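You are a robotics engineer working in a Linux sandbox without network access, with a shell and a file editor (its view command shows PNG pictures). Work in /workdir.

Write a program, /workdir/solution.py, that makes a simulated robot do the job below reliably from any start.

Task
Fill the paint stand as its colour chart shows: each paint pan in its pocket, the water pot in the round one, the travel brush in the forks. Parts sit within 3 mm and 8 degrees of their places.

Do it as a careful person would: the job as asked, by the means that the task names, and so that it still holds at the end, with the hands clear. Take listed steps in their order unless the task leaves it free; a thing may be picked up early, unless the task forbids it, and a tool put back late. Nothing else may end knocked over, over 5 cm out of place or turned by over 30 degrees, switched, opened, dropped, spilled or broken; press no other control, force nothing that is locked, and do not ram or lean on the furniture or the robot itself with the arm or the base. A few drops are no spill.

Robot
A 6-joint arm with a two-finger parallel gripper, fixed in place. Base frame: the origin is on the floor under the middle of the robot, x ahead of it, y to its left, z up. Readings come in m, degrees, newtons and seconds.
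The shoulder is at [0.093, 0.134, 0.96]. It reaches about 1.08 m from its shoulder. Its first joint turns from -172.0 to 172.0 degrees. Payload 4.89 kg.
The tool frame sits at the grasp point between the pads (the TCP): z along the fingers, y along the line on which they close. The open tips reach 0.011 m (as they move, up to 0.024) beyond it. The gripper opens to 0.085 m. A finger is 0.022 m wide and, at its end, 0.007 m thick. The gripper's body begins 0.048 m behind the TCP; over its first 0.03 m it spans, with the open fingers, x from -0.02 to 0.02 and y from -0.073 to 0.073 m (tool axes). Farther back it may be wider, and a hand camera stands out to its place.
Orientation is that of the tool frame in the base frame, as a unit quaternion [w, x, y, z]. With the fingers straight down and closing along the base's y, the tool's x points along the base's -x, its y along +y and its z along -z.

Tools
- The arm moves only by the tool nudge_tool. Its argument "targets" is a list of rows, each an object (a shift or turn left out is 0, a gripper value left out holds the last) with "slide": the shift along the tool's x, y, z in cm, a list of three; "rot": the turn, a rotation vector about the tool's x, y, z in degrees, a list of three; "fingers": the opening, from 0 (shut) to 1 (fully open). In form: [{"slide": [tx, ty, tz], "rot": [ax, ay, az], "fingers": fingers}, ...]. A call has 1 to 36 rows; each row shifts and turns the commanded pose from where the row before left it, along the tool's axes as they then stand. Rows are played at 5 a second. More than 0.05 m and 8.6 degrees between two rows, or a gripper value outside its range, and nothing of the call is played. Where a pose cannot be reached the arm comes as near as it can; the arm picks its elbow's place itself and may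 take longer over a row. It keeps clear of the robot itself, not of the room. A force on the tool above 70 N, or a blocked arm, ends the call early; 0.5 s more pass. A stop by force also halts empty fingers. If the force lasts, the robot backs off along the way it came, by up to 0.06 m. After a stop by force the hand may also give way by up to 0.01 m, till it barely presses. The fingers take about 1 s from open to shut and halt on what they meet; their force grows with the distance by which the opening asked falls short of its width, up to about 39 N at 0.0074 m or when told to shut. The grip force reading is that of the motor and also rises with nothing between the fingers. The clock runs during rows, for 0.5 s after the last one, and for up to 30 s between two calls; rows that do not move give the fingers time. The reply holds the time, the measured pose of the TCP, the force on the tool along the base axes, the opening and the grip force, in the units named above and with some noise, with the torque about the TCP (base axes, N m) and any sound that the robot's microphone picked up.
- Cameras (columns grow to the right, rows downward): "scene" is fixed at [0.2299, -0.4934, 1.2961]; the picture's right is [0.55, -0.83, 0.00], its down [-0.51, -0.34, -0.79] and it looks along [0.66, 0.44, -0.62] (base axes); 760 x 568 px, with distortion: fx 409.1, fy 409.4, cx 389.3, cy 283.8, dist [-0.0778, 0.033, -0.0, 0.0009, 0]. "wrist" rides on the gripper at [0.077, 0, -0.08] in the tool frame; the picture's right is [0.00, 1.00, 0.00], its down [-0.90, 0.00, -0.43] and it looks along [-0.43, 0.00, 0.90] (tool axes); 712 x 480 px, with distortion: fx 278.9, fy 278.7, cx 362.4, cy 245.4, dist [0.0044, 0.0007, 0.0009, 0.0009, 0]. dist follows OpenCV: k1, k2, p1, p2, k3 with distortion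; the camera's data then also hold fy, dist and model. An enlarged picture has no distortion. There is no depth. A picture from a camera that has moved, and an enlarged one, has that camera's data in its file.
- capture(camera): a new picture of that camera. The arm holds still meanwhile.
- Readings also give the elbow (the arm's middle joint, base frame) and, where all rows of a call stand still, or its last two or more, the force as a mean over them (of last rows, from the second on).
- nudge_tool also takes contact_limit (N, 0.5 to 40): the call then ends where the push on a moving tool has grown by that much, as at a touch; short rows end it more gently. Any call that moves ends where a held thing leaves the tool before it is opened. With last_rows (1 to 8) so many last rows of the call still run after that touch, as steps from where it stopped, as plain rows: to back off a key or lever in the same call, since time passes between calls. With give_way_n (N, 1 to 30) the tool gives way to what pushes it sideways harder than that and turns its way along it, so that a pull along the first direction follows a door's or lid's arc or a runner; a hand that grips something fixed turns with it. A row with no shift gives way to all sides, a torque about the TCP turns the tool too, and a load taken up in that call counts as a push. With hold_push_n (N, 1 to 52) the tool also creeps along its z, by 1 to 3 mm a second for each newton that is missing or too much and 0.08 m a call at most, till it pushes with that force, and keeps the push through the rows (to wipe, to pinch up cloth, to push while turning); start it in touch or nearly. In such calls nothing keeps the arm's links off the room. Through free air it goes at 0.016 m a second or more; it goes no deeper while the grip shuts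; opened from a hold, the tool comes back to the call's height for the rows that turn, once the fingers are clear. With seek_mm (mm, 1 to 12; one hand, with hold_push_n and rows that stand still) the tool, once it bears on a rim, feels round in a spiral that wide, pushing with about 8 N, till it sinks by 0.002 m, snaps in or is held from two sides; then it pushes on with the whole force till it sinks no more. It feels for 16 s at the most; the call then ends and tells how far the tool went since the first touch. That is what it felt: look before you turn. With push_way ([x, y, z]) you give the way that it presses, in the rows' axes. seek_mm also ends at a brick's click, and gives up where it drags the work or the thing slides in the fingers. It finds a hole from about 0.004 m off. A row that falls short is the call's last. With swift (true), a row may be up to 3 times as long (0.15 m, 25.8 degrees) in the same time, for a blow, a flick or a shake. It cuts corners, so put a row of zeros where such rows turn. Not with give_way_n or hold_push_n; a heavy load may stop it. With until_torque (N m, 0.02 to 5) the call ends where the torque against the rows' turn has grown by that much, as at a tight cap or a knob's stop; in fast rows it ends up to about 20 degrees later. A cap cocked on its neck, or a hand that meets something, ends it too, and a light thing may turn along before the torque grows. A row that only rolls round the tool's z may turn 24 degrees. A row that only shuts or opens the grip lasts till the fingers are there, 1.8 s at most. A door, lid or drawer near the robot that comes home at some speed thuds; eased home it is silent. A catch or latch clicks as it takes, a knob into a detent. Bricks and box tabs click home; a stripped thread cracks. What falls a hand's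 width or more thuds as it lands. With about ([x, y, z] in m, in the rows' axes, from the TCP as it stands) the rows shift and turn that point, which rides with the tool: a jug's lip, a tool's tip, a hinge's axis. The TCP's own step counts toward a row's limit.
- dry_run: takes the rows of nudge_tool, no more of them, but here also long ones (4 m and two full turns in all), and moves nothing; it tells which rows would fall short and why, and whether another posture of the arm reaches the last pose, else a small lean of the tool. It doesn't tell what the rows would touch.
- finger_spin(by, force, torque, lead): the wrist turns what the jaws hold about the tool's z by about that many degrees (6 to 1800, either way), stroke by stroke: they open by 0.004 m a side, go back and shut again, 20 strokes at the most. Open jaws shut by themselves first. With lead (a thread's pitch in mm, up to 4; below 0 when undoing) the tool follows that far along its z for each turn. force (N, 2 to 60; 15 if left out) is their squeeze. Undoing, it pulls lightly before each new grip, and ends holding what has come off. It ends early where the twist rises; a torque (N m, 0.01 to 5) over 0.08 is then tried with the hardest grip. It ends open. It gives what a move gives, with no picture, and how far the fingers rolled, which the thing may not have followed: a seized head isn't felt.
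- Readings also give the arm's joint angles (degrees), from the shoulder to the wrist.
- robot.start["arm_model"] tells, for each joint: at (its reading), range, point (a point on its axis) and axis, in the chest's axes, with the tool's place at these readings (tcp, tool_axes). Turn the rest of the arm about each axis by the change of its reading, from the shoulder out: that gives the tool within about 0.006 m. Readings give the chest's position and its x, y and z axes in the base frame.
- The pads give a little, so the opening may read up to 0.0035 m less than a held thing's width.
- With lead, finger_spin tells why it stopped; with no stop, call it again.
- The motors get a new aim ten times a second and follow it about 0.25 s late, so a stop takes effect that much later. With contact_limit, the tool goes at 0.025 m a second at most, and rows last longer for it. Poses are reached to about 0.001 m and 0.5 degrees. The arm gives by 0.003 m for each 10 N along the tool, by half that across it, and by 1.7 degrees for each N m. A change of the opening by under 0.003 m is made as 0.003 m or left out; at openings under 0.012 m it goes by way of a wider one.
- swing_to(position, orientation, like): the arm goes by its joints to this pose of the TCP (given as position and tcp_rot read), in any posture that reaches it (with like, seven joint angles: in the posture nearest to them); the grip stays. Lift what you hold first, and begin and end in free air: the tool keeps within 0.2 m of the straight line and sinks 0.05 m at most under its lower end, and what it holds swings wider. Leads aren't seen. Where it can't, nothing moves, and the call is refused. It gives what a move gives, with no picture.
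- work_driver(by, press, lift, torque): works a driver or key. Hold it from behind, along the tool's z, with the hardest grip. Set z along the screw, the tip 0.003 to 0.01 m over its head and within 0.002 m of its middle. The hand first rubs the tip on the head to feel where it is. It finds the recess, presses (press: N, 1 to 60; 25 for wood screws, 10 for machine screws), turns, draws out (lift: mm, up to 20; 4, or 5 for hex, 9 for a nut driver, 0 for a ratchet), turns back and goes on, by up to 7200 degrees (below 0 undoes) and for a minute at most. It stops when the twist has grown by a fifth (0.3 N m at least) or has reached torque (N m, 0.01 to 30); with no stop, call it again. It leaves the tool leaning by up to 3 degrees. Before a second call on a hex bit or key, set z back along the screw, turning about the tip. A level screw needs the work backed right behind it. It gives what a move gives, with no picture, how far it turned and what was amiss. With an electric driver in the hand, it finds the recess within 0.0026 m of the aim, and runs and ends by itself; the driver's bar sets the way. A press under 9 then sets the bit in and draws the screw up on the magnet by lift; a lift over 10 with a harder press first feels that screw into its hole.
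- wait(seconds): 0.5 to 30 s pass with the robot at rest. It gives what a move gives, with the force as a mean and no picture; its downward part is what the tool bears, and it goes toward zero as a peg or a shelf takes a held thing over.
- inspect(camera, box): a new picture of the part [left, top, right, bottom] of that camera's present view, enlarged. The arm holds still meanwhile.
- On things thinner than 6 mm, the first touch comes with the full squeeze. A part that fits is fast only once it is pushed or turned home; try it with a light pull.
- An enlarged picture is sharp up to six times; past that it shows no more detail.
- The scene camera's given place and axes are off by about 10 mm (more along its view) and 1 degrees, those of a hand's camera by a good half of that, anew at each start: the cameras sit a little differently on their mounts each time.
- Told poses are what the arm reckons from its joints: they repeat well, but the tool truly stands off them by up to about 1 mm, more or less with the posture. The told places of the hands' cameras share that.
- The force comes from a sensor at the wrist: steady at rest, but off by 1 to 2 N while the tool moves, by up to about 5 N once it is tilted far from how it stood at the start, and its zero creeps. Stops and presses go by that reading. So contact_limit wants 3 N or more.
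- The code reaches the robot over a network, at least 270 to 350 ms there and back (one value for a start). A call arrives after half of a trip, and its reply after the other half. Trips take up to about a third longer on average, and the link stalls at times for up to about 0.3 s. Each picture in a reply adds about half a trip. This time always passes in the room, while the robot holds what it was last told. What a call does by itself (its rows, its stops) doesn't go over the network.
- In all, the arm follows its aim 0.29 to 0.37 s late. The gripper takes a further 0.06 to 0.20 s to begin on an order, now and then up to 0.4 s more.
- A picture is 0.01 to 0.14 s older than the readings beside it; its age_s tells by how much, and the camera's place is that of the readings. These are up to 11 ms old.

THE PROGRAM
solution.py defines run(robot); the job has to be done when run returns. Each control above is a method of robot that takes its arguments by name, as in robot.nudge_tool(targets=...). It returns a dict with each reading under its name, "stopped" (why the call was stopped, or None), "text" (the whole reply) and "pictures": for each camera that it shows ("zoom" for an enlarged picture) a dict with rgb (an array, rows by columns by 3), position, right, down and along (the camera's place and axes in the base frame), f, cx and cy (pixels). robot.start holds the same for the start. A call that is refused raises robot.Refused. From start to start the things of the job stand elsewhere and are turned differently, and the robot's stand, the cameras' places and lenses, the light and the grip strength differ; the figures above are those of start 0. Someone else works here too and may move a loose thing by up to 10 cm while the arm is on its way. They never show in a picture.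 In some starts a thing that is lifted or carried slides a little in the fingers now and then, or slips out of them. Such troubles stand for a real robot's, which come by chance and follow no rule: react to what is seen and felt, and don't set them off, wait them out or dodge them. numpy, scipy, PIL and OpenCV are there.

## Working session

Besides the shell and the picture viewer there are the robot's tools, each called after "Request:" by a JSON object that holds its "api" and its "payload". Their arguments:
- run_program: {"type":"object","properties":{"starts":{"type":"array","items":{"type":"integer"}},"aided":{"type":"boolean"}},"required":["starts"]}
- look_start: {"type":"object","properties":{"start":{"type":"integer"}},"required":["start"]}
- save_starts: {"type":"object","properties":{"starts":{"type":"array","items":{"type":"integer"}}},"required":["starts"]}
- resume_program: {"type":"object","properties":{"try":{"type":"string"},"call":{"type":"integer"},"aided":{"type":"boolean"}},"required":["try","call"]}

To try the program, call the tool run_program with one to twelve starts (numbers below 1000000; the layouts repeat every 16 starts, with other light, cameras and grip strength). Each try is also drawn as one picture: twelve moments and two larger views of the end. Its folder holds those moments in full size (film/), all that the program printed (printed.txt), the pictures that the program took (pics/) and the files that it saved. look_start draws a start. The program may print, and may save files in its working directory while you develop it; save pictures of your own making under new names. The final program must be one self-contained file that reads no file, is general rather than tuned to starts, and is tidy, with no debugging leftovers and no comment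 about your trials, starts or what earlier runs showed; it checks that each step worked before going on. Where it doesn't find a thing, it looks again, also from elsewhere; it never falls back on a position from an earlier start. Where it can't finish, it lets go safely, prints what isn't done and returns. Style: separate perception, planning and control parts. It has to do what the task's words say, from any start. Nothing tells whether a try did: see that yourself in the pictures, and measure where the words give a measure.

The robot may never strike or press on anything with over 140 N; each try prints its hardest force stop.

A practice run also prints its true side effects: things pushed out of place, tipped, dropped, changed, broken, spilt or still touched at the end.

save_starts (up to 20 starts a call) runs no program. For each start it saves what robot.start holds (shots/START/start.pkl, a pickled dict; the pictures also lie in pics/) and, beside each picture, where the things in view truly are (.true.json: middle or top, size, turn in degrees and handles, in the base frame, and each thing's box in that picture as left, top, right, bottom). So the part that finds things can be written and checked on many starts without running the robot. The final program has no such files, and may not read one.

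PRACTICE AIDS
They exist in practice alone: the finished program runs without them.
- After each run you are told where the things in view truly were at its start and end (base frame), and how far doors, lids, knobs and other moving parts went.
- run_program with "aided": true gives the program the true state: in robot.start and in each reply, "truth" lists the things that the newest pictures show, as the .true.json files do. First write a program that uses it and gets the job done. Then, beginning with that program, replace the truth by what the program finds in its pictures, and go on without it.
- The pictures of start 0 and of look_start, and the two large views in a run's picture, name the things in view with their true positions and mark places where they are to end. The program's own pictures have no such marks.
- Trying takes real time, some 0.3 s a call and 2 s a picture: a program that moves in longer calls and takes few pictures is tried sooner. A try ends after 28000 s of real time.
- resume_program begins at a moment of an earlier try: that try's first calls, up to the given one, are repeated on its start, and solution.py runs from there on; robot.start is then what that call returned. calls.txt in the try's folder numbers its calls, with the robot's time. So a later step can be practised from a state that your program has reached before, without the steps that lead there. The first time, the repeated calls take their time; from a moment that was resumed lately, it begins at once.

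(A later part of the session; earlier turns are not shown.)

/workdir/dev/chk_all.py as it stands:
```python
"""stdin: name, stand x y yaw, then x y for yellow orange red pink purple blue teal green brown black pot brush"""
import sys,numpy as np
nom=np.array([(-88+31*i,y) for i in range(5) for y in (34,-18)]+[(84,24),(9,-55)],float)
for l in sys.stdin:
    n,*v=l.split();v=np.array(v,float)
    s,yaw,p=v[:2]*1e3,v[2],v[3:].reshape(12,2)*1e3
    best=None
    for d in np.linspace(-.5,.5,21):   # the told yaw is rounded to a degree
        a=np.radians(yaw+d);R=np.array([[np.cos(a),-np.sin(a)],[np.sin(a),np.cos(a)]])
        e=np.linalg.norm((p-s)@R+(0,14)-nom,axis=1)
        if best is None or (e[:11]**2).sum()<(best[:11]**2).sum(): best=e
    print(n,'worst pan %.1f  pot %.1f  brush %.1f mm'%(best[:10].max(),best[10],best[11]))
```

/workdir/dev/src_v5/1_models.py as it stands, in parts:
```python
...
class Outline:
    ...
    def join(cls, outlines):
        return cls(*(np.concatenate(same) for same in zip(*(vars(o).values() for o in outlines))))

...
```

Request:
{"api": "run_program", "payload": {"starts": [513,514,519,527,516,522,524,533,544,555,566,574]}}

```text
start 513: the program ran to its end; ended at 836 s after 334 calls; force stops 0; side effects: none; picture: runs/026_start513/film.png
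truly, at the start (base frame, m): paint stand middle [0.771, -0.113, 0.813], turned -90.0 degrees; yellow paint pan middle [0.82, 0.197, 0.772], turned -82.0 degrees; orange paint pan middle [0.768, -0.399, 0.772], turned -10.0 degrees; red paint pan middle [0.727, 0.138, 0.772], turned 174.0 degrees; pink paint pan middle [0.714, -0.293, 0.772], turned -100.0 degrees; purple paint pan middle [0.82, 0.145, 0.772], turned -105.0 degrees; blue paint pan middle [0.765, 0.183, 0.772], turned 105.0 degrees; teal paint pan middle [0.774, -0.291, 0.772], turned -75.0 degrees; green paint pan middle [0.818, 0.091, 0.772], turned -65.0 degrees; brown paint pan middle [0.77, -0.347, 0.772], turned -95.0 degrees; black paint pan middle [0.774, 0.105, 0.772], turned -7.0 degrees; water pot middle [0.712, -0.389, 0.782], turned -90.0 degrees; travel brush middle [0.828, -0.346, 0.782], turned -90.0 degrees
truly, at the end (base frame, m): paint stand middle [0.769, -0.11, 0.813], turned -91.0 degrees; yellow paint pan middle [0.79, -0.022, 0.77], turned -91.0 degrees; orange paint pan middle [0.738, -0.022, 0.77], turned 90.0 degrees; red paint pan middle [0.79, -0.053, 0.77], turned 89.0 degrees; pink paint pan middle [0.738, -0.052, 0.77], turned -91.0 degrees; purple paint pan middle [0.789, -0.084, 0.77], turned -91.0 degrees; blue paint pan middle [0.738, -0.084, 0.77], turned 90.0 degrees; teal paint pan middle [0.789, -0.115, 0.77], turned -90.0 degrees; green paint pan middle [0.737, -0.114, 0.77], turned -91.0 degrees; brown paint pan middle [0.788, -0.146, 0.77], turned -91.0 degrees; black paint pan middle [0.737, -0.146, 0.77], turned -91.0 degrees; water pot middle [0.778, -0.194, 0.78], turned -84.0 degrees; travel brush middle [0.7, -0.118, 0.785], turned -91.0 degrees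; wood chip middle [0.978, -0.127, 0.751], turned -102.0 degrees; rear bumper middle [1.017, -0.04, 0.751], turned -49.0 degrees; pan board middle [0.77, 0.145, 0.758], turned -90.0 degrees
Setback with pan 3 of the back row: it slipped out of the fingers.
Setback with pan 5 of the front row: it does not go in.
The stand is filled.

start 514: the program ran to its end; ended at 943 s after 341 calls; force stops 0; side effects: none; picture: runs/026_start514/film.png
truly, at the start (base frame, m): paint stand middle [0.849, -0.035, 0.813], turned 13.0 degrees; yellow paint pan middle [0.87, 0.297, 0.772], turned -82.0 degrees; orange paint pan middle [0.846, -0.298, 0.772], turned 13.0 degrees; red paint pan middle [0.82, 0.207, 0.772], turned 164.0 degrees; pink paint pan middle [0.739, -0.228, 0.772], turned -85.0 degrees; purple paint pan middle [0.87, 0.245, 0.772], turned -105.0 degrees; blue paint pan middle [0.774, 0.295, 0.772], turned -20.0 degrees; teal paint pan middle [0.807, -0.219, 0.772], turned -139.0 degrees; green paint pan middle [0.778, 0.218, 0.772], turned 94.0 degrees; brown paint pan middle [0.807, -0.266, 0.772], turned -80.0 degrees; black paint pan middle [0.822, 0.267, 0.772], turned -135.0 degrees; water pot middle [0.762, -0.322, 0.782], turned -75.0 degrees; travel brush middle [0.863, -0.25, 0.782], turned -75.0 degrees
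truly, at the end (base frame, m): paint stand middle [0.849, -0.035, 0.813], turned 13.0 degrees; yellow paint pan middle [0.759, -0.036, 0.77], turned 13.0 degrees; orange paint pan middle [0.77, -0.087, 0.77], turned 13.0 degrees; red paint pan middle [0.788, -0.029, 0.77], turned -167.0 degrees; pink paint pan middle [0.801, -0.079, 0.77], turned 13.0 degrees; purple paint pan middle [0.819, -0.022, 0.77], turned -167.0 degrees; blue paint pan middle [0.83, -0.073, 0.77], turned 13.0 degrees; teal paint pan middle [0.849, -0.015, 0.77], turned -167.0 degrees; green paint pan middle [0.861, -0.066, 0.77], turned -167.0 degrees; brown paint pan middle [0.88, -0.008, 0.77], turned 13.0 degrees; black paint pan middle [0.891, -0.058, 0.77], turned -167.0 degrees; water pot middle [0.928, -0.006, 0.78], turned -43.0 degrees; travel brush middle [0.874, -0.1, 0.785], turned 13.0 degrees; brush board middle [0.807, -0.264, 0.768], turned -75.0 degrees; wood chip middle [1.028, -0.026, 0.751], turned -102.0 degrees; front bumper middle [1.043, 0.027, 0.751], turned -12.0 degrees
Setback with pan 5 of the front row: it slipped out of the fingers.
The stand is filled.

start 519: the program ran to its end; ended at 560 s after 220 calls; force stops 0; side effects: none; picture: runs/026_start519/film.png
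truly, at the start (base frame, m): paint stand middle [0.792, -0.053, 0.813], turned -155.0 degrees; yellow paint pan middle [0.82, 0.247, 0.772], turned -82.0 degrees; orange paint pan middle [0.761, -0.347, 0.772], turned -5.0 degrees; red paint pan middle [0.811, 0.147, 0.772], turned 82.0 degrees; pink paint pan middle [0.698, -0.246, 0.772], turned -95.0 degrees; purple paint pan middle [0.79, 0.196, 0.772], turned 166.0 degrees; blue paint pan middle [0.739, 0.236, 0.772], turned 170.0 degrees; teal paint pan middle [0.758, -0.239, 0.772], turned -70.0 degrees; green paint pan middle [0.764, 0.144, 0.772], turned -124.0 degrees; brown paint pan middle [0.758, -0.295, 0.772], turned -90.0 degrees; black paint pan middle [0.726, 0.193, 0.772], turned -90.0 degrees; water pot middle [0.704, -0.342, 0.782], turned -85.0 degrees; travel brush middle [0.816, -0.289, 0.782], turned -85.0 degrees; pan board middle [0.77, 0.195, 0.758], turned -90.0 degrees
truly, at the end (base frame, m): paint stand middle [0.792, -0.053, 0.813], turned -155.0 degrees; yellow paint pan middle [0.879, -0.034, 0.77], turned -155.0 degrees; orange paint pan middle [0.858, 0.013, 0.77], turned 24.0 degrees; red paint pan middle [0.852, -0.047, 0.77], turned 25.0 degrees; pink paint pan middle [0.83, 0.0, 0.77], turned -156.0 degrees; purple paint pan middle [0.823, -0.06, 0.77], turned -155.0 degrees; blue paint pan middle [0.802, -0.012, 0.77], turned -155.0 degrees; teal paint pan middle [0.795, -0.073, 0.77], turned -157.0 degrees; green paint pan middle [0.774, -0.025, 0.77], turned -155.0 degrees; brown paint pan middle [0.767, -0.086, 0.77], turned -155.0 degrees; black paint pan middle [0.745, -0.039, 0.77], turned -156.0 degrees; water pot middle [0.719, -0.097, 0.78], turned -60.0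 degrees; travel brush middle [0.755, 0.007, 0.785], turned -155.0 degrees; pan board middle [0.77, 0.195, 0.758], turned -90.0 degrees; wood chip middle [0.978, -0.076, 0.751], turned -102.0 degrees; front bumper middle [0.993, -0.023, 0.751], turned -12.0 degrees
The stand is filled.

start 527: the program ran to its end; ended at 633 s after 257 calls; force stops 0; side effects: none; picture: runs/026_start527/film.png
truly, at the start (base frame, m): paint stand middle [0.862, -0.052, 0.813], turned -78.0 degrees; yellow paint pan middle [0.871, 0.243, 0.772], turned -175.0 degrees; orange paint pan middle [0.829, -0.347, 0.772], turned -11.0 degrees; red paint pan middle [0.822, 0.141, 0.772], turned 5.0 degrees; pink paint pan middle [0.776, -0.24, 0.772], turned -101.0 degrees; purple paint pan middle [0.92, 0.195, 0.772], turned -105.0 degrees; blue paint pan middle [0.824, 0.245, 0.772], turned -20.0 degrees; teal paint pan middle [0.836, -0.239, 0.772], turned -76.0 degrees; green paint pan middle [0.918, 0.141, 0.772], turned -65.0 degrees; brown paint pan middle [0.832, -0.295, 0.772], turned -96.0 degrees; black paint pan middle [0.826, 0.193, 0.772], turned -90.0 degrees; water pot middle [0.773, -0.336, 0.782], turned -91.0 degrees; travel brush middle [0.89, -0.294, 0.782], turned -91.0 degrees
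truly, at the end (base frame, m): paint stand middle [0.862, -0.051, 0.813], turned -78.0 degrees; yellow paint pan middle [0.863, 0.039, 0.77], turned 102.0 degrees; orange paint pan middle [0.813, 0.028, 0.77], turned -78.0 degrees; red paint pan middle [0.87, 0.009, 0.77], turned -79.0 degrees; pink paint pan middle [0.819, -0.002, 0.77], turned -78.0 degrees; purple paint pan middle [0.876, -0.021, 0.77], turned -78.0 degrees; blue paint pan middle [0.825, -0.033, 0.77], turned 102.0 degrees; teal paint pan middle [0.883, -0.052, 0.77], turned -79.0 degrees; green paint pan middle [0.831, -0.062, 0.77], turned -78.0 degrees; brown paint pan middle [0.888, -0.082, 0.77], turned -78.0 degrees; black paint pan middle [0.838, -0.093, 0.77], turned -78.0 degrees; water pot middle [0.889, -0.132, 0.78], turned -72.0 degrees; travel brush middle [0.796, -0.074, 0.785], turned -78.0 degrees; pan board middle [0.87, 0.195, 0.758], turned -90.0 degrees; front bumper middle [1.093, -0.023, 0.751], turned -12.0 degrees; rear bumper middle [1.117, 0.01, 0.751], turned -49.0 degrees
Setback with pan 3 of the front row: the fingers did not close on it.
Setback with pan 3 of the front row: it slipped out of the fingers.
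The stand is filled.

start 516: the program ran to its end; ended at 637 s after 243 calls; force stops 0; side effects: none; picture: runs/026_start516/film.png
truly, at the start (base frame, m): paint stand middle [0.92, -0.057, 0.813], turned 80.0 degrees; yellow paint pan middle [0.919, 0.231, 0.772], turned -85.0 degrees; orange paint pan middle [0.86, -0.341, 0.772], turned -97.0 degrees; red paint pan middle [0.87, 0.2, 0.772], turned -42.0 degrees; pink paint pan middle [0.808, -0.244, 0.772], turned -109.0 degrees; purple paint pan middle [0.92, 0.195, 0.772], turned -105.0 degrees; blue paint pan middle [0.856, 0.25, 0.772], turned 142.0 degrees; teal paint pan middle [0.868, -0.252, 0.772], turned -84.0 degrees; green paint pan middle [0.895, 0.138, 0.772], turned -73.0 degrees; brown paint pan middle [0.855, -0.307, 0.772], turned -104.0 degrees; black paint pan middle [0.826, 0.193, 0.772], turned -90.0 degrees; water pot middle [0.791, -0.339, 0.782], turned -99.0 degrees; travel brush middle [0.913, -0.315, 0.782], turned -99.0 degrees
truly, at the end (base frame, m): paint stand middle [0.921, -0.062, 0.813], turned 94.0 degrees; yellow paint pan middle [0.908, -0.15, 0.77], turned 94.0 degrees; orange paint pan middle [0.958, -0.147, 0.77], turned -86.0 degrees; red paint pan middle [0.905, -0.12, 0.77], turned -86.0 degrees; pink paint pan middle [0.957, -0.116, 0.77], turned -86.0 degrees; purple paint pan middle [0.903, -0.089, 0.77], turned 94.0 degrees; blue paint pan middle [0.955, -0.086, 0.77], turned 94.0 degrees; teal paint pan middle [0.901, -0.058, 0.77], turned 94.0 degrees; green paint pan middle [0.953, -0.055, 0.77], turned -86.0 degrees; brown paint pan middle [0.899, -0.027, 0.77], turned -86.0 degrees; black paint pan middle [0.951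, -0.023, 0.77], turned 94.0 degrees; water pot middle [0.905, 0.022, 0.78], turned -67.0 degrees; travel brush middle [0.989, -0.047, 0.785], turned 94.0 degrees; pan board middle [0.87, 0.195, 0.758], turned -90.0 degrees; front bumper middle [1.093, -0.023, 0.751], turned -12.0 degrees; wood chip middle [1.078, -0.076, 0.751], turned -102.0 degrees
The stand is filled.

start 522: the program ran to its end; ended at 715 s after 266 calls; force stops 0; side effects: none; picture: runs/026_start522/film.png
truly, at the start (base frame, m): paint stand middle [0.959, -0.048, 0.813], turned -178.0 degrees; yellow paint pan middle [0.927, 0.246, 0.772], turned -88.0 degrees; orange paint pan middle [0.895, -0.354, 0.772], turned -8.0 degrees; red paint pan middle [0.872, 0.141, 0.772], turned 5.0 degrees; pink paint pan middle [0.838, -0.25, 0.772], turned -98.0 degrees; purple paint pan middle [0.944, 0.2, 0.772], turned -65.0 degrees; blue paint pan middle [0.874, 0.245, 0.772], turned -20.0 degrees; teal paint pan middle [0.898, -0.246, 0.772], turned -73.0 degrees; green paint pan middle [0.968, 0.141, 0.772], turned -65.0 degrees; brown paint pan middle [0.896, -0.302, 0.772], turned -93.0 degrees; black paint pan middle [0.914, 0.163, 0.772], turned -89.0 degrees; water pot middle [0.839, -0.346, 0.782], turned -88.0 degrees; travel brush middle [0.954, -0.299, 0.782], turned -88.0 degrees
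truly, at the end (base frame, m): paint stand middle [0.959, -0.048, 0.813], turned -179.0 degrees; yellow paint pan middle [1.048, -0.065, 0.77], turned -179.0 degrees; orange paint pan middle [1.046, -0.013, 0.77], turned 1.0 degrees; red paint pan middle [1.017, -0.066, 0.77], turned 1.0 degrees; pink paint pan middle [1.015, -0.014, 0.77], turned 1.0 degrees; purple paint pan middle [0.986, -0.067, 0.77], turned -179.0 degrees; blue paint pan middle [0.984, -0.015, 0.77], turned 1.0 degrees; teal paint pan middle [0.955, -0.068, 0.77], turned 1.0 degrees; green paint pan middle [0.953, -0.015, 0.77], turned 1.0 degrees; brown paint pan middle [0.924, -0.069, 0.77], turned 1.0 degrees; black paint pan middle [0.923, -0.016, 0.77], turned -179.0 degrees; water pot middle [0.875, -0.059, 0.78], turned -73.0 degrees; travel brush middle [0.949, 0.021, 0.785], turned -179.0 degrees; brush board middle [0.896, -0.3, 0.768], turned -88.0 degrees; wood chip middle [1.128, -0.077, 0.751], turned -102.0 degrees; front bumper middle [1.143, -0.023, 0.751], turned -12.0 degrees
Setback with pan 3 of the front row: the fingers did not close on it.
The stand is filled.

start 524: the program ran to its end; ended at 623 s after 238 calls; force stops 0; side effects: none; picture: runs/026_start524/film.png
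truly, at the start (base frame, m): paint stand middle [0.907, -0.102, 0.813], turned 65.0 degrees; yellow paint pan middle [0.92, 0.197, 0.772], turned -82.0 degrees; orange paint pan middle [0.868, -0.399, 0.772], turned -10.0 degrees; red paint pan middle [0.821, 0.117, 0.772], turned 129.0 degrees; pink paint pan middle [0.814, -0.293, 0.772], turned -100.0 degrees; purple paint pan middle [0.92, 0.145, 0.772], turned -105.0 degrees; blue paint pan middle [0.824, 0.195, 0.772], turned -20.0 degrees; teal paint pan middle [0.874, -0.291, 0.772], turned -75.0 degrees; green paint pan middle [0.918, 0.091, 0.772], turned -65.0 degrees; brown paint pan middle [0.87, -0.347, 0.772], turned -95.0 degrees; black paint pan middle [0.87, 0.153, 0.772], turned 153.0 degrees; water pot middle [0.812, -0.389, 0.782], turned -90.0 degrees; travel brush middle [0.928, -0.346, 0.782], turned -90.0 degrees
truly, at the end (base frame, m): paint stand middle [0.907, -0.102, 0.813], turned 55.0 degrees; yellow paint pan middle [0.84, -0.163, 0.77], turned 55.0 degrees; orange paint pan middle [0.882, -0.193, 0.77], turned 55.0 degrees; red paint pan middle [0.858, -0.137, 0.77], turned -126.0 degrees; pink paint pan middle [0.899, -0.167, 0.77], turned 55.0 degrees; purple paint pan middle [0.876, -0.112, 0.77], turned 54.0 degrees; blue paint pan middle [0.917, -0.142, 0.77], turned 55.0 degrees; teal paint pan middle [0.894, -0.087, 0.77], turned 54.0 degrees; green paint pan middle [0.936, -0.117, 0.77], turned 55.0 degrees; brown paint pan middle [0.912, -0.061, 0.77], turned 55.0 degrees; black paint pan middle [0.954, -0.091, 0.77], turned -125.0 degrees; water pot middle [0.947, -0.028, 0.78], turned -55.0 degrees; travel brush middle [0.968, -0.135, 0.785], turned 55.0 degrees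; wood chip middle [1.078, -0.126, 0.751], turned -102.0 degrees; front bumper middle [1.093, -0.073, 0.751], turned -12.0 degrees; rear bumper middle [1.117, -0.04, 0.751], turned -49.0 degrees
The stand is filled.

start 533: the program ran to its end; ended at 740 s after 291 calls; force stops 0; side effects: none; picture: runs/026_start533/film.png
truly, at the start (base frame, m): paint stand middle [0.796, 0.046, 0.815], turned 160.0 degrees; yellow paint pan middle [0.775, 0.245, 0.772], turned 9.0 degrees; orange paint pan middle [0.788, -0.25, 0.772], turned -88.0 degrees; red paint pan middle [0.722, 0.241, 0.772], turned 5.0 degrees; pink paint pan middle [0.714, -0.143, 0.772], turned -100.0 degrees; purple paint pan middle [0.82, 0.295, 0.772], turned -105.0 degrees; blue paint pan middle [0.721, 0.319, 0.772], turned -130.0 degrees; teal paint pan middle [0.774, -0.141, 0.772], turned -75.0 degrees; green paint pan middle [0.818, 0.241, 0.772], turned -65.0 degrees; brown paint pan middle [0.77, -0.197, 0.772], turned -95.0 degrees; black paint pan middle [0.775, 0.315, 0.772], turned 180.0 degrees; water pot middle [0.712, -0.239, 0.782], turned -90.0 degrees; travel brush middle [0.828, -0.196, 0.782], turned -90.0 degrees
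truly, at the end (base frame, m): paint stand middle [0.798, 0.046, 0.815], turned 160.0 degrees; yellow paint pan middle [0.874, -0.002, 0.771], turned -20.0 degrees; orange paint pan middle [0.892, 0.046, 0.772], turned -20.0 degrees; red paint pan middle [0.844, 0.008, 0.771], turned -20.0 degrees; pink paint pan middle [0.863, 0.057, 0.772], turned 160.0 degrees; purple paint pan middle [0.816, 0.018, 0.771], turned 160.0 degrees; blue paint pan middle [0.834, 0.068, 0.772], turned 160.0 degrees; teal paint pan middle [0.787, 0.03, 0.771], turned -20.0 degrees; green paint pan middle [0.805, 0.078, 0.772], turned -20.0 degrees; brown paint pan middle [0.757, 0.04, 0.771], turned -20.0 degrees; black paint pan middle [0.776, 0.089, 0.772], turned 160.0 degrees; water pot middle [0.716, 0.067, 0.781], turned -70.0 degrees; travel brush middle [0.814, 0.114, 0.788], turned 160.0 degrees; pan board middle [0.77, 0.295, 0.758], turned -90.0 degrees; front bumper middle [0.952, 0.078, 0.752], turned -7.0 degrees; rear bumper middle [1.017, 0.11, 0.751], turned -49.0 degrees
Setback with pan 3 of the back row: it slipped out of the fingers.
The stand is filled.

start 544: the program ran to its end; ended at 568 s after 230 calls; force stops 0; side effects: none; picture: runs/026_start544/film.png
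truly, at the start (base frame, m): paint stand middle [0.832, -0.072, 0.813], turned 20.0 degrees; yellow paint pan middle [0.866, 0.24, 0.772], turned -84.0 degrees; orange paint pan middle [0.809, -0.353, 0.772], turned -11.0 degrees; red paint pan middle [0.81, 0.139, 0.772], turned -163.0 degrees; pink paint pan middle [0.757, -0.246, 0.772], turned -101.0 degrees; purple paint pan middle [0.817, 0.194, 0.772], turned 173.0 degrees; blue paint pan middle [0.77, 0.242, 0.772], turned -22.0 degrees; teal paint pan middle [0.817, -0.245, 0.772], turned -76.0 degrees; green paint pan middle [0.823, 0.245, 0.772], turned -4.0 degrees; brown paint pan middle [0.812, -0.301, 0.772], turned -96.0 degrees; black paint pan middle [0.771, 0.19, 0.772], turned -92.0 degrees; water pot middle [0.753, -0.342, 0.782], turned -91.0 degrees; travel brush middle [0.87, -0.301, 0.782], turned -91.0 degrees; brush board middle [0.812, -0.299, 0.768], turned -91.0 degrees
truly, at the end (base frame, m): paint stand middle [0.83, -0.072, 0.813], turned 21.0 degrees; yellow paint pan middle [0.741, -0.084, 0.77], turned 21.0 degrees; orange paint pan middle [0.759, -0.132, 0.77], turned 21.0 degrees; red paint pan middle [0.77, -0.074, 0.77], turned -159.0 degrees; pink paint pan middle [0.788, -0.122, 0.77], turned 21.0 degrees; purple paint pan middle [0.799, -0.063, 0.77], turned -159.0 degrees; blue paint pan middle [0.817, -0.111, 0.77], turned 21.0 degrees; teal paint pan middle [0.828, -0.052, 0.77], turned 21.0 degrees; green paint pan middle [0.846, -0.1, 0.77], turned 21.0 degrees; brown paint pan middle [0.857, -0.041, 0.77], turned 21.0 degrees; black paint pan middle [0.875, -0.089, 0.77], turned 21.0 degrees; water pot middle [0.905, -0.033, 0.78], turned -68.0 degrees;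 travel brush middle [0.863, -0.133, 0.785], turned 21.0 degrees; brush board middle [0.812, -0.299, 0.768], turned -91.0 degrees; wood chip middle [1.028, -0.076, 0.751], turned -102.0 degrees; front bumper middle [1.043, -0.023, 0.751], turned -12.0 degrees
The stand is filled.

start 555: the program ran to its end; ended at 611 s after 234 calls; force stops 0; side effects: none; picture: runs/026_start555/film.png
truly, at the start (base frame, m): paint stand middle [0.906, 0.063, 0.813], turned 11.0 degrees; yellow paint pan middle [0.92, 0.347, 0.772], turned -82.0 degrees; orange paint pan middle [0.856, -0.244, 0.772], turned -4.0 degrees; red paint pan middle [0.877, 0.3, 0.772], turned 6.0 degrees; pink paint pan middle [0.792, -0.144, 0.772], turned -94.0 degrees; purple paint pan middle [0.92, 0.295, 0.772], turned -105.0 degrees; blue paint pan middle [0.838, 0.345, 0.772], turned 56.0 degrees; teal paint pan middle [0.851, -0.136, 0.772], turned -69.0 degrees; green paint pan middle [0.894, 0.243, 0.772], turned -103.0 degrees; brown paint pan middle [0.836, -0.192, 0.772], turned 1.0 degrees; black paint pan middle [0.826, 0.293, 0.772], turned -90.0 degrees; water pot middle [0.8, -0.24, 0.782], turned -84.0 degrees; travel brush middle [0.911, -0.185, 0.782], turned -84.0 degrees
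truly, at the end (base frame, m): paint stand middle [0.904, 0.062, 0.813], turned 10.0 degrees; yellow paint pan middle [0.814, 0.065, 0.77], turned 10.0 degrees; orange paint pan middle [0.823, 0.015, 0.77], turned 10.0 degrees; red paint pan middle [0.844, 0.071, 0.77], turned -170.0 degrees; pink paint pan middle [0.854, 0.02, 0.77], turned 10.0 degrees; purple paint pan middle [0.875, 0.077, 0.77], turned 10.0 degrees; blue paint pan middle [0.884, 0.026, 0.77], turned -169.0 degrees; teal paint pan middle [0.906, 0.082, 0.77], turned 11.0 degrees; green paint pan middle [0.914, 0.032, 0.77], turned -170.0 degrees; brown paint pan middle [0.936, 0.088, 0.77], turned 10.0 degrees; black paint pan middle [0.945, 0.038, 0.77], turned -169.0 degrees; water pot middle [0.985, 0.087, 0.78], turned -73.0 degrees; travel brush middle [0.926, -0.004, 0.785], turned 11.0 degrees; wood chip middle [1.078, 0.023, 0.751], turned -102.0 degrees; brush board middle [0.853, -0.19, 0.768], turned -84.0 degrees; front bumper middle [1.093, 0.077, 0.751], turned -12.0 degrees
Setback with pan 3 of the front row: the fingers did not close on it.
The stand is filled.

start 566: the program ran to its end; ended at 636 s after 247 calls; force stops 0; side effects: none; picture: runs/026_start566/film.png
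truly, at the start (base frame, m): paint stand middle [0.738, 0.087, 0.813], turned 1.0 degrees; yellow paint pan middle [0.77, 0.347, 0.772], turned -82.0 degrees; orange paint pan middle [0.718, -0.249, 0.772], turned -10.0 degrees; red paint pan middle [0.672, 0.241, 0.772], turned 5.0 degrees; pink paint pan middle [0.664, -0.143, 0.772], turned -100.0 degrees; purple paint pan middle [0.77, 0.295, 0.772], turned -105.0 degrees; blue paint pan middle [0.721, 0.328, 0.772], turned -172.0 degrees; teal paint pan middle [0.724, -0.141, 0.772], turned -75.0 degrees; green paint pan middle [0.719, 0.255, 0.772], turned -25.0 degrees; brown paint pan middle [0.734, -0.19, 0.772], turned -30.0 degrees; black paint pan middle [0.676, 0.293, 0.772], turned -90.0 degrees; water pot middle [0.662, -0.239, 0.782], turned -90.0 degrees; travel brush middle [0.778, -0.196, 0.782], turned -90.0 degrees; brush board middle [0.72, -0.195, 0.768], turned -90.0 degrees
truly, at the end (base frame, m): paint stand middle [0.738, 0.088, 0.813], turned 2.0 degrees; yellow paint pan middle [0.649, 0.105, 0.77], turned 2.0 degrees; orange paint pan middle [0.651, 0.053, 0.77], turned 2.0 degrees; red paint pan middle [0.681, 0.105, 0.77], turned -178.0 degrees; pink paint pan middle [0.682, 0.054, 0.77], turned 2.0 degrees; purple paint pan middle [0.712, 0.106, 0.77], turned -178.0 degrees; blue paint pan middle [0.713, 0.055, 0.77], turned -178.0 degrees; teal paint pan middle [0.742, 0.107, 0.77], turned 2.0 degrees; green paint pan middle [0.745, 0.055, 0.77], turned -178.0 degrees; brown paint pan middle [0.774, 0.108, 0.77], turned 2.0 degrees; black paint pan middle [0.775, 0.057, 0.77], turned 3.0 degrees; water pot middle [0.822, 0.1, 0.78], turned -64.0 degrees; travel brush middle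 [0.749, 0.019, 0.785], turned 2.0 degrees; wood chip middle [0.928, 0.024, 0.751], turned -102.0 degrees; front bumper middle [0.943, 0.077, 0.751], turned -12.0 degrees; brush board middle [0.721, -0.195, 0.768], turned -90.0 degrees
The stand is filled.

start 574: the program ran to its end; ended at 553 s after 217 calls; force stops 0; side effects: none; picture: runs/026_start574/film.png
truly, at the start (base frame, m): paint stand middle [0.863, 0.052, 0.813], turned 168.0 degrees; yellow paint pan middle [0.87, 0.347, 0.772], turned -82.0 degrees; orange paint pan middle [0.81, -0.244, 0.772], turned 5.0 degrees; red paint pan middle [0.819, 0.251, 0.772], turned -134.0 degrees; pink paint pan middle [0.731, -0.155, 0.772], turned -85.0 degrees; purple paint pan middle [0.869, 0.248, 0.772], turned 139.0 degrees; blue paint pan middle [0.856, 0.311, 0.772], turned -99.0 degrees; teal paint pan middle [0.789, -0.138, 0.772], turned -60.0 degrees; green paint pan middle [0.77, 0.244, 0.772], turned -157.0 degrees; brown paint pan middle [0.782, -0.192, 0.772], turned 130.0 degrees; black paint pan middle [0.776, 0.293, 0.772], turned -90.0 degrees; water pot middle [0.754, -0.248, 0.782], turned -75.0 degrees; travel brush middle [0.855, -0.177, 0.782], turned -75.0 degrees
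truly, at the end (base frame, m): paint stand middle [0.863, 0.052, 0.813], turned 168.0 degrees; yellow paint pan middle [0.945, 0.014, 0.77], turned -13.0 degrees; orange paint pan middle [0.956, 0.065, 0.77], turned -12.0 degrees; red paint pan middle [0.914, 0.021, 0.77], turned 168.0 degrees; pink paint pan middle [0.925, 0.071, 0.77], turned -12.0 degrees; purple paint pan middle [0.884, 0.028, 0.77], turned 167.0 degrees; blue paint pan middle [0.896, 0.078, 0.77], turned 167.0 degrees; teal paint pan middle [0.853, 0.035, 0.77], turned -12.0 degrees; green paint pan middle [0.865, 0.085, 0.77], turned 168.0 degrees; brown paint pan middle [0.824, 0.041, 0.77], turned 168.0 degrees; black paint pan middle [0.834, 0.091, 0.77], turned 167.0 degrees; water pot middle [0.779, 0.061, 0.78], turned -47.0 degrees; travel brush middle [0.869, 0.122, 0.785], turned 168.0 degrees; pan board middle [0.82, 0.295, 0.758], turned -90.0 degrees; front bumper middle [1.043, 0.077, 0.751], turned -12.0 degrees; rear bumper middle [1.067, 0.11, 0.751], turned -49.0 degrees
The stand is filled.
```

```bash
cd /workdir
python3 dev/chk_all.py <<'E'
513 .769 -.11 -91 .79 -.022 .738 -.022 .79 -.053 .738 -.052 .789 -.084 .738 -.084 .789 -.115 .737 -.114 .788 -.146 .737 -.146 .778 -.194 .7 -.118
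514 .849 -.035 13 .759 -.036 .77 -.087 .788 -.029 .801 -.079 .819 -.022 .83 -.073 .849 -.015 .861 -.066 .88 -.008 .891 -.058 .928 -.006 .874 -.1
519 .792 -.053 -155 .879 -.034 .858 .013 .852 -.047 .83 0 .823 -.06 .802 -.012 .795 -.073 .774 -.025 .767 -.086 .745 -.039 .719 -.097 .755 .007
527 .862 -.051 -78 .863 .039 .813 .028 .87 .009 .819 -.002 .876 -.021 .825 -.033 .883 -.052 .831 -.062 .888 -.082 .838 -.093 .889 -.132 .796 -.074
516 .921 -.062 94 .908 -.15 .958 -.147 .905 -.12 .957 -.116 .903 -.089 .955 -.086 .901 -.058 .953 -.055 .899 -.027 .951 -.023 .905 .022 .989 -.047
522 .959 -.048 -179 1.048 -.065 1.046 -.013 1.017 -.066 1.015 -.014 .986 -.067 .984 -.015 .955 -.068 .953 -.015 .924 -.069 .923 -.016 .875 -.059 .949 .021
524 .907 -.102 55 .84 -.163 .882 -.193 .858 -.137 .899 -.167 .876 -.112 .917 -.142 .894 -.087 .936 -.117 .912 -.061 .954 -.091 .947 -.028 .968 -.135
533 .798 .046 160 .874 -.002 .892 .046 .844 .008 .863 .057 .816 .018 .834 .068 .787 .03 .805 .078 .757 .04 .776 .089 .716 .067 .814 .114
544 .83 -.072 21 .741 -.084 .759 -.132 .77 -.074 .788 -.122 .799 -.063 .817 -.111 .828 -.052 .846 -.1 .857 -.041 .875 -.089 .905 -.033 .863 -.133
555 .904 .062 10 .814 .065 .823 .015 .844 .071 .854 .02 .875 .077 .884 .026 .906 .082 .914 .032 .936 .088 .945 .038 .985 .087 .926 -.004
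566 .738 .088 2 .649 .105 .651 .053 .681 .105 .682 .054 .712 .106 .713 .055 .742 .107 .745 .055 .774 .108 .775 .057 .822 .1 .749 .019
574 .863 .052 168 .945 .014 .956 .065 .914 .021 .925 .071 .884 .028 .896 .078 .853 .035 .865 .085 .824 .041 .834 .091 .779 .061 .869 .122
E
for s in 025_start409 026_start522 026_start555 026_start527 026_start513; do echo $s; awk '{printf "%s", ($4=="inspect"?"I":".")}' runs/$s/calls.txt; echo; done
```

```text
513 worst pan 0.8  pot 0.1  brush 0.2 mm
514 worst pan 1.4  pot 0.5  brush 0.4 mm
519 worst pan 1.3  pot 1.0  brush 1.1 mm
527 worst pan 1.0  pot 0.8  brush 0.3 mm
516 worst pan 1.5  pot 0.9  brush 1.3 mm
522 worst pan 1.3  pot 1.2  brush 0.8 mm
524 worst pan 1.1  pot 0.6  brush 0.6 mm
533 worst pan 1.2  pot 1.4  brush 0.6 mm
544 worst pan 0.9  pot 0.1  brush 0.5 mm
555 worst pan 0.9  pot 0.3  brush 0.6 mm
566 worst pan 1.5  pot 0.8  brush 0.4 mm
574 worst pan 1.7  pot 0.9  brush 0.7 mm
025_start409
.I.I.I.I.I.I.I.I.I..I....I.II....I..I....I.II....I..I....I.II....I..I....I.II....I..I....I.II....I..I....I.II....I..I....I.II....I..I....I.II....I..I......I.I.I.I..I....I.II....I..I....I.II....I..I.....I.II.II......I...I....I.II....I..I
026_start522
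.I.I.I.I.I.I.I.I.I.I.I.I..I.......I..I....I.II....I..I....I.II....I..I....I.II....I..I....I.II....I..I....I.II....I..I....I.II....I..I....I.II....I..I......I.I.I.I..I....I.II....I..I....I.II....I..I....I.II....I..I.....I.II......I..I..I.......I...I....I.II....I..I.I
026_start555
.I.I.I.I.I.I.I.I.I..I....I.II....I...I.....I.II....I..I....I.II....I..I....I.II....I..I....I.II....I..I....I.II....I..I....I.II....I..I......I.I.I.I..I.....I.II....I..I....I.II....I..I....I.II....I..I....I.II......I..I....I.II....I..I
026_start527
.I.I.I.I.I.I.I.I.I..I....I.II....I..I..I....I.II....I..I....I.II....I..I....I.II....I..I....I.II....I..I....I.II....I..I....I.II....I..I......I.I.I.I..I........I.I.I.I.I..I....I.II....I..I....I.II....I..I....I.II....I..I.I....I.II......I..I....I.II....I...I
026_start513
.I.I.I.I.I.I.I.I.I..I....I.II....I..I....I.II....I..I.......I.I.I.I.I..I..........I.I.I.I...I..........I.I.I.I..I....I.II....I..I....I.II.II....I..I....I.II....I..I....I.II....I..I....I.II....I..I....I.II....I..I...I.I.I.I..I....I.II....I..I....I.II.II......II.II......II............I....I.II....I..I....I.II....I..I....I.II....I..I.I
```

```bash
cd /workdir; cat > /tmp/m.py <<'E'
import sys,glob,cv2,numpy as np
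def pics(run): return sorted(glob.glob(f'/workdir/runs/{run}/pics/*_zoom.png'))
def calls(run): return [l.split() for l in open(f'/workdir/runs/{run}/calls.txt')]
def sheet(items,cols,out,w=400):
    ims=[]
    for run,k in items:
        im=cv2.imread(pics(run)[k]);im=cv2.resize(im,(w,int(w*480/712)),interpolation=cv2.INTER_AREA)
        c=[x for x in calls(run) if x[3]=='inspect'][k]
        cv2.putText(im,f'{run[-3:]} #{k} call {c[0]} {c[1]}s',(4,16),0,0.5,(0,255,255),2);ims.append(im)
    while len(ims)%cols: ims.append(0*ims[0])
    cv2.imwrite(out,np.vstack([np.hstack(ims[i:i+cols]) for i in range(0,len(ims),cols)]))
if __name__=='__main__':
    items=[]
    for run in ('025_start409','026_start522','026_start555','026_start527'):
        s=''.join('I' if c[3]=='inspect' else '.' for c in calls(run))
        p=s.index('I......I.I.I.I..I');k=s[:p].count('I')
        items+=[(run,k),(run,k+1),(run,k+4),(run,k+5)]
    sheet(items,4,'/tmp/a.png',380)
E
python3 /tmp/m.py
```

```text
(no output)
```

View /tmp/a.png

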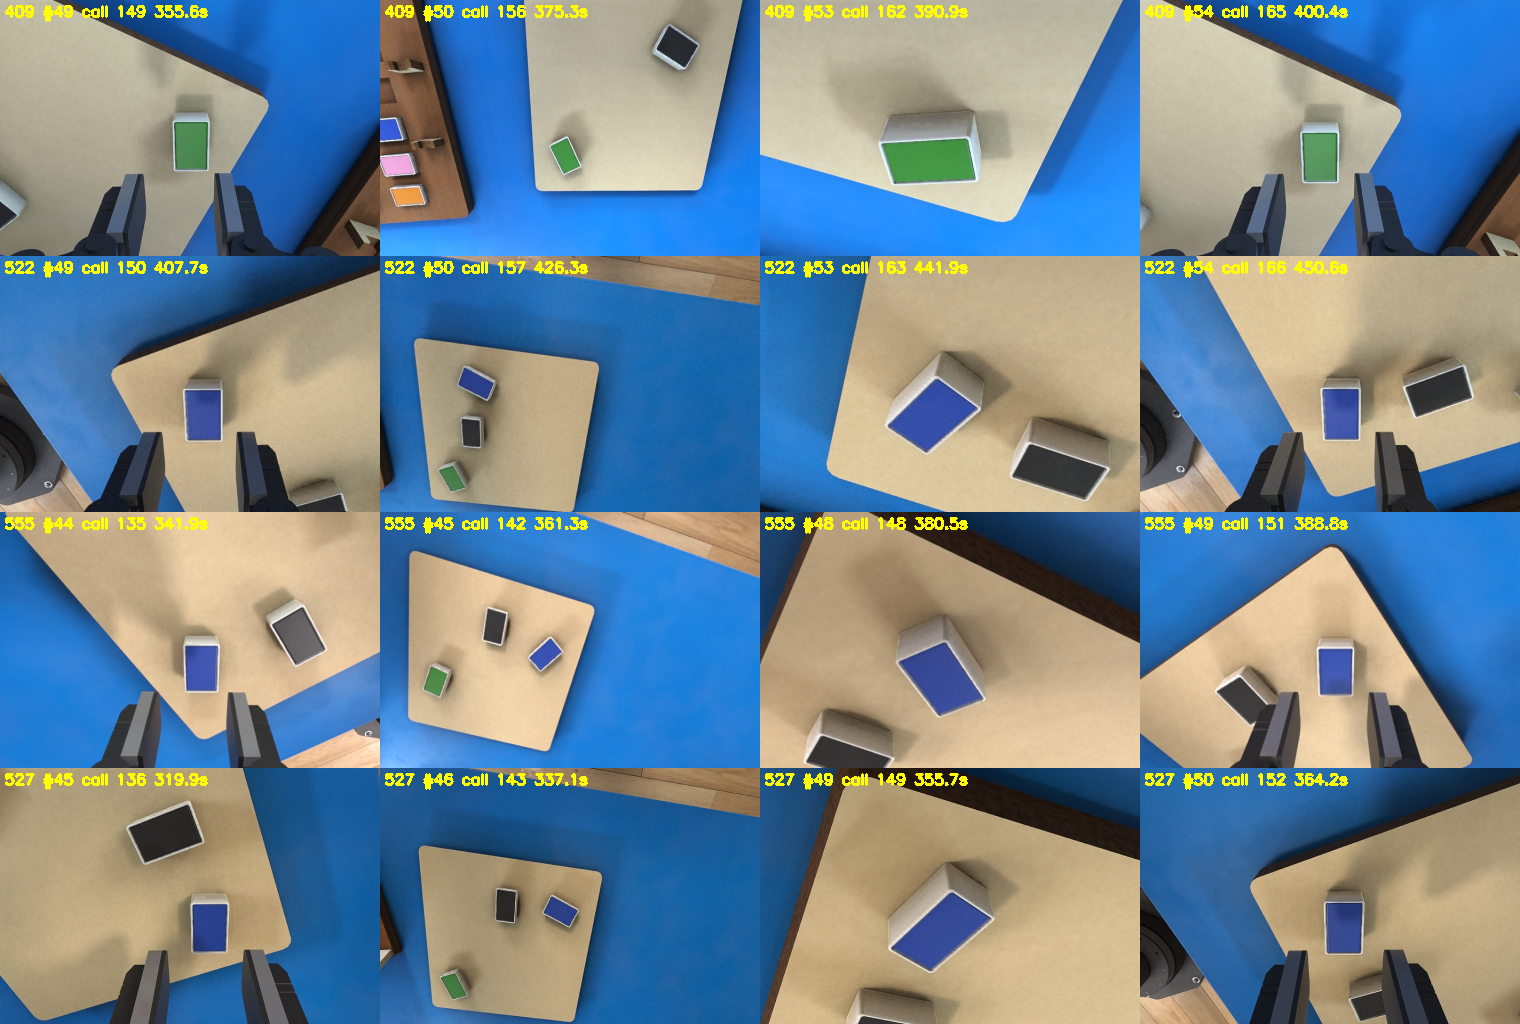

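```bash
cd /workdir; sed -n 128,156p runs/025_start409/calls.txt | awk '{printf "%s:%s ", $1,$2}'; echo; sed -n 149,157p runs/026_start522/calls.txt | awk '{printf "%s:%s ", $1,$2}'; echo; sed -n 135,142p runs/026_start555/calls.txt | awk '{printf "%s:%s ", $1,$2}'; echo; sed -n 136,162p runs/026_start527/calls.txt | awk '{printf "%s:%s ", $1,$2}'; echo
cat > solution.py <<'E'
def run(robot):
    print(robot.start["text"])
    for _ in range(3):
        r = robot.nudge_tool(targets=[{}])
        print(r["time"], r["gripper_width"], r["finger_force"], r["force"])
E
```

```text
128:313.8 129:316.8 130:317.1 131:318.9 132:321.9 133:322.2 134:325.5 135:327.8 136:330.8 137:333.7 138:334.0 139:338.8 140:339.1 141:339.7 142:341.6 143:344.3 144:345.8 145:348.8 146:349.1 147:350.9 148:355.3 149:355.6 150:359.1 151:360.8 152:362.5 153:365.4 154:372.9 155:375.0 156:375.3 
149:407.3 150:407.7 151:411.1 152:412.9 153:414.6 154:417.6 155:423.8 156:426.0 157:426.3 
135:341.9 136:345.4 137:347.2 138:349.0 139:352.0 140:358.7 141:360.9 142:361.3 
136:319.9 137:323.4 138:324.9 139:326.8 140:329.7 141:334.6 142:336.8 143:337.1 144:343.4 145:343.8 146:351.2 147:351.6 148:355.4 149:355.7 150:359.7 151:363.9 152:364.2 153:367.7 154:369.5 155:372.5 156:376.1 157:379.1 158:387.4 159:388.8 160:391.1 161:391.5 162:398.4 
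```

Request:
{"api": "resume_program", "payload": {"try": "025_start409", "call": 151}}

```text
start 409: the program ran to its end; ended at 364 s after 3 calls; force stops 0; side effects: none; picture: runs/027_start409/film.png
truly, at the start (base frame, m): paint stand middle [0.771, -0.055, 0.813], turned -176.0 degrees; yellow paint pan middle [0.82, 0.247, 0.772], turned -82.0 degrees; orange paint pan middle [0.758, -0.344, 0.772], turned -9.0 degrees; red paint pan middle [0.722, 0.141, 0.772], turned 5.0 degrees; pink paint pan middle [0.702, -0.24, 0.772], turned -99.0 degrees; purple paint pan middle [0.82, 0.195, 0.772], turned -105.0 degrees; blue paint pan middle [0.772, 0.196, 0.772], turned 1.0 degrees; teal paint pan middle [0.762, -0.236, 0.772], turned -74.0 degrees; green paint pan middle [0.818, 0.141, 0.772], turned -65.0 degrees; brown paint pan middle [0.759, -0.292, 0.772], turned -94.0 degrees; black paint pan middle [0.734, 0.23, 0.772], turned 153.0 degrees; water pot middle [0.702, -0.336, 0.782], turned -89.0 degrees; travel brush middle [0.818, -0.29, 0.782], turned -89.0 degrees; brush board middle [0.759, -0.29, 0.768], turned -89.0 degrees
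truly, at the end (base frame, m): paint stand middle [0.771, -0.055, 0.813], turned -176.0 degrees; yellow paint pan middle [0.86, -0.067, 0.77], turned -176.0 degrees; orange paint pan middle [0.857, -0.016, 0.77], turned 4.0 degrees; red paint pan middle [0.829, -0.07, 0.77], turned 4.0 degrees; pink paint pan middle [0.826, -0.018, 0.77], turned 4.0 degrees; purple paint pan middle [0.799, -0.072, 0.77], turned -176.0 degrees; blue paint pan middle [0.795, -0.021, 0.77], turned 4.0 degrees; teal paint pan middle [0.768, -0.074, 0.77], turned 4.0 degrees; green paint pan middle [0.818, 0.141, 0.772], turned -65.0 degrees; brown paint pan middle [0.737, -0.077, 0.77], turned 4.0 degrees; black paint pan middle [0.734, 0.23, 0.772], turned 153.0 degrees; water pot middle [0.702, -0.336, 0.782], turned -89.0 degrees; travel brush middle [0.818, -0.29, 0.782], turned -89.0 degrees; pan board middle [0.77, 0.195, 0.758], turned -90.0 degrees; rear bumper middle [1.017, 0.01, 0.751], turned -49.0 degrees; front bumper middle [0.993, -0.023, 0.751], turned -12.0 degrees
time: 360.8
position: [0.8144, 0.1458, 0.8046]
tcp_rot: [-0.002, 0.977, 0.215, -0.003]
force: [-0.2, 0.1, -0.4]
mean force: [0.0, -0.14, -0.44]
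torque: [-0.02, -0.03, 0.01]
gripper_width: 0.0119
finger_force: 0.0
joint angles: [0.8, 48.4, 0.0, 71.3, 119.4, 89.8, 156.1]
elbow: [0.3779, 0.012, 1.242]
joints allow a turn about the tool's z of: [20.0, -330.0]
chest position: [-0.0, -0.0001, 0.96]
chest axes: [[1.0, 0.0, 0.0], [0.0, 1.0, 0.0], [0.0, 0.0, 1.0]]
361.9 0.0119 0.0 [-0.2, -0.2, -0.5]
363.0 0.0119 0.1 [0.4, 0.0, 0.0]
364.2 0.0119 0.0 [0.2, -0.2, -0.2]
```

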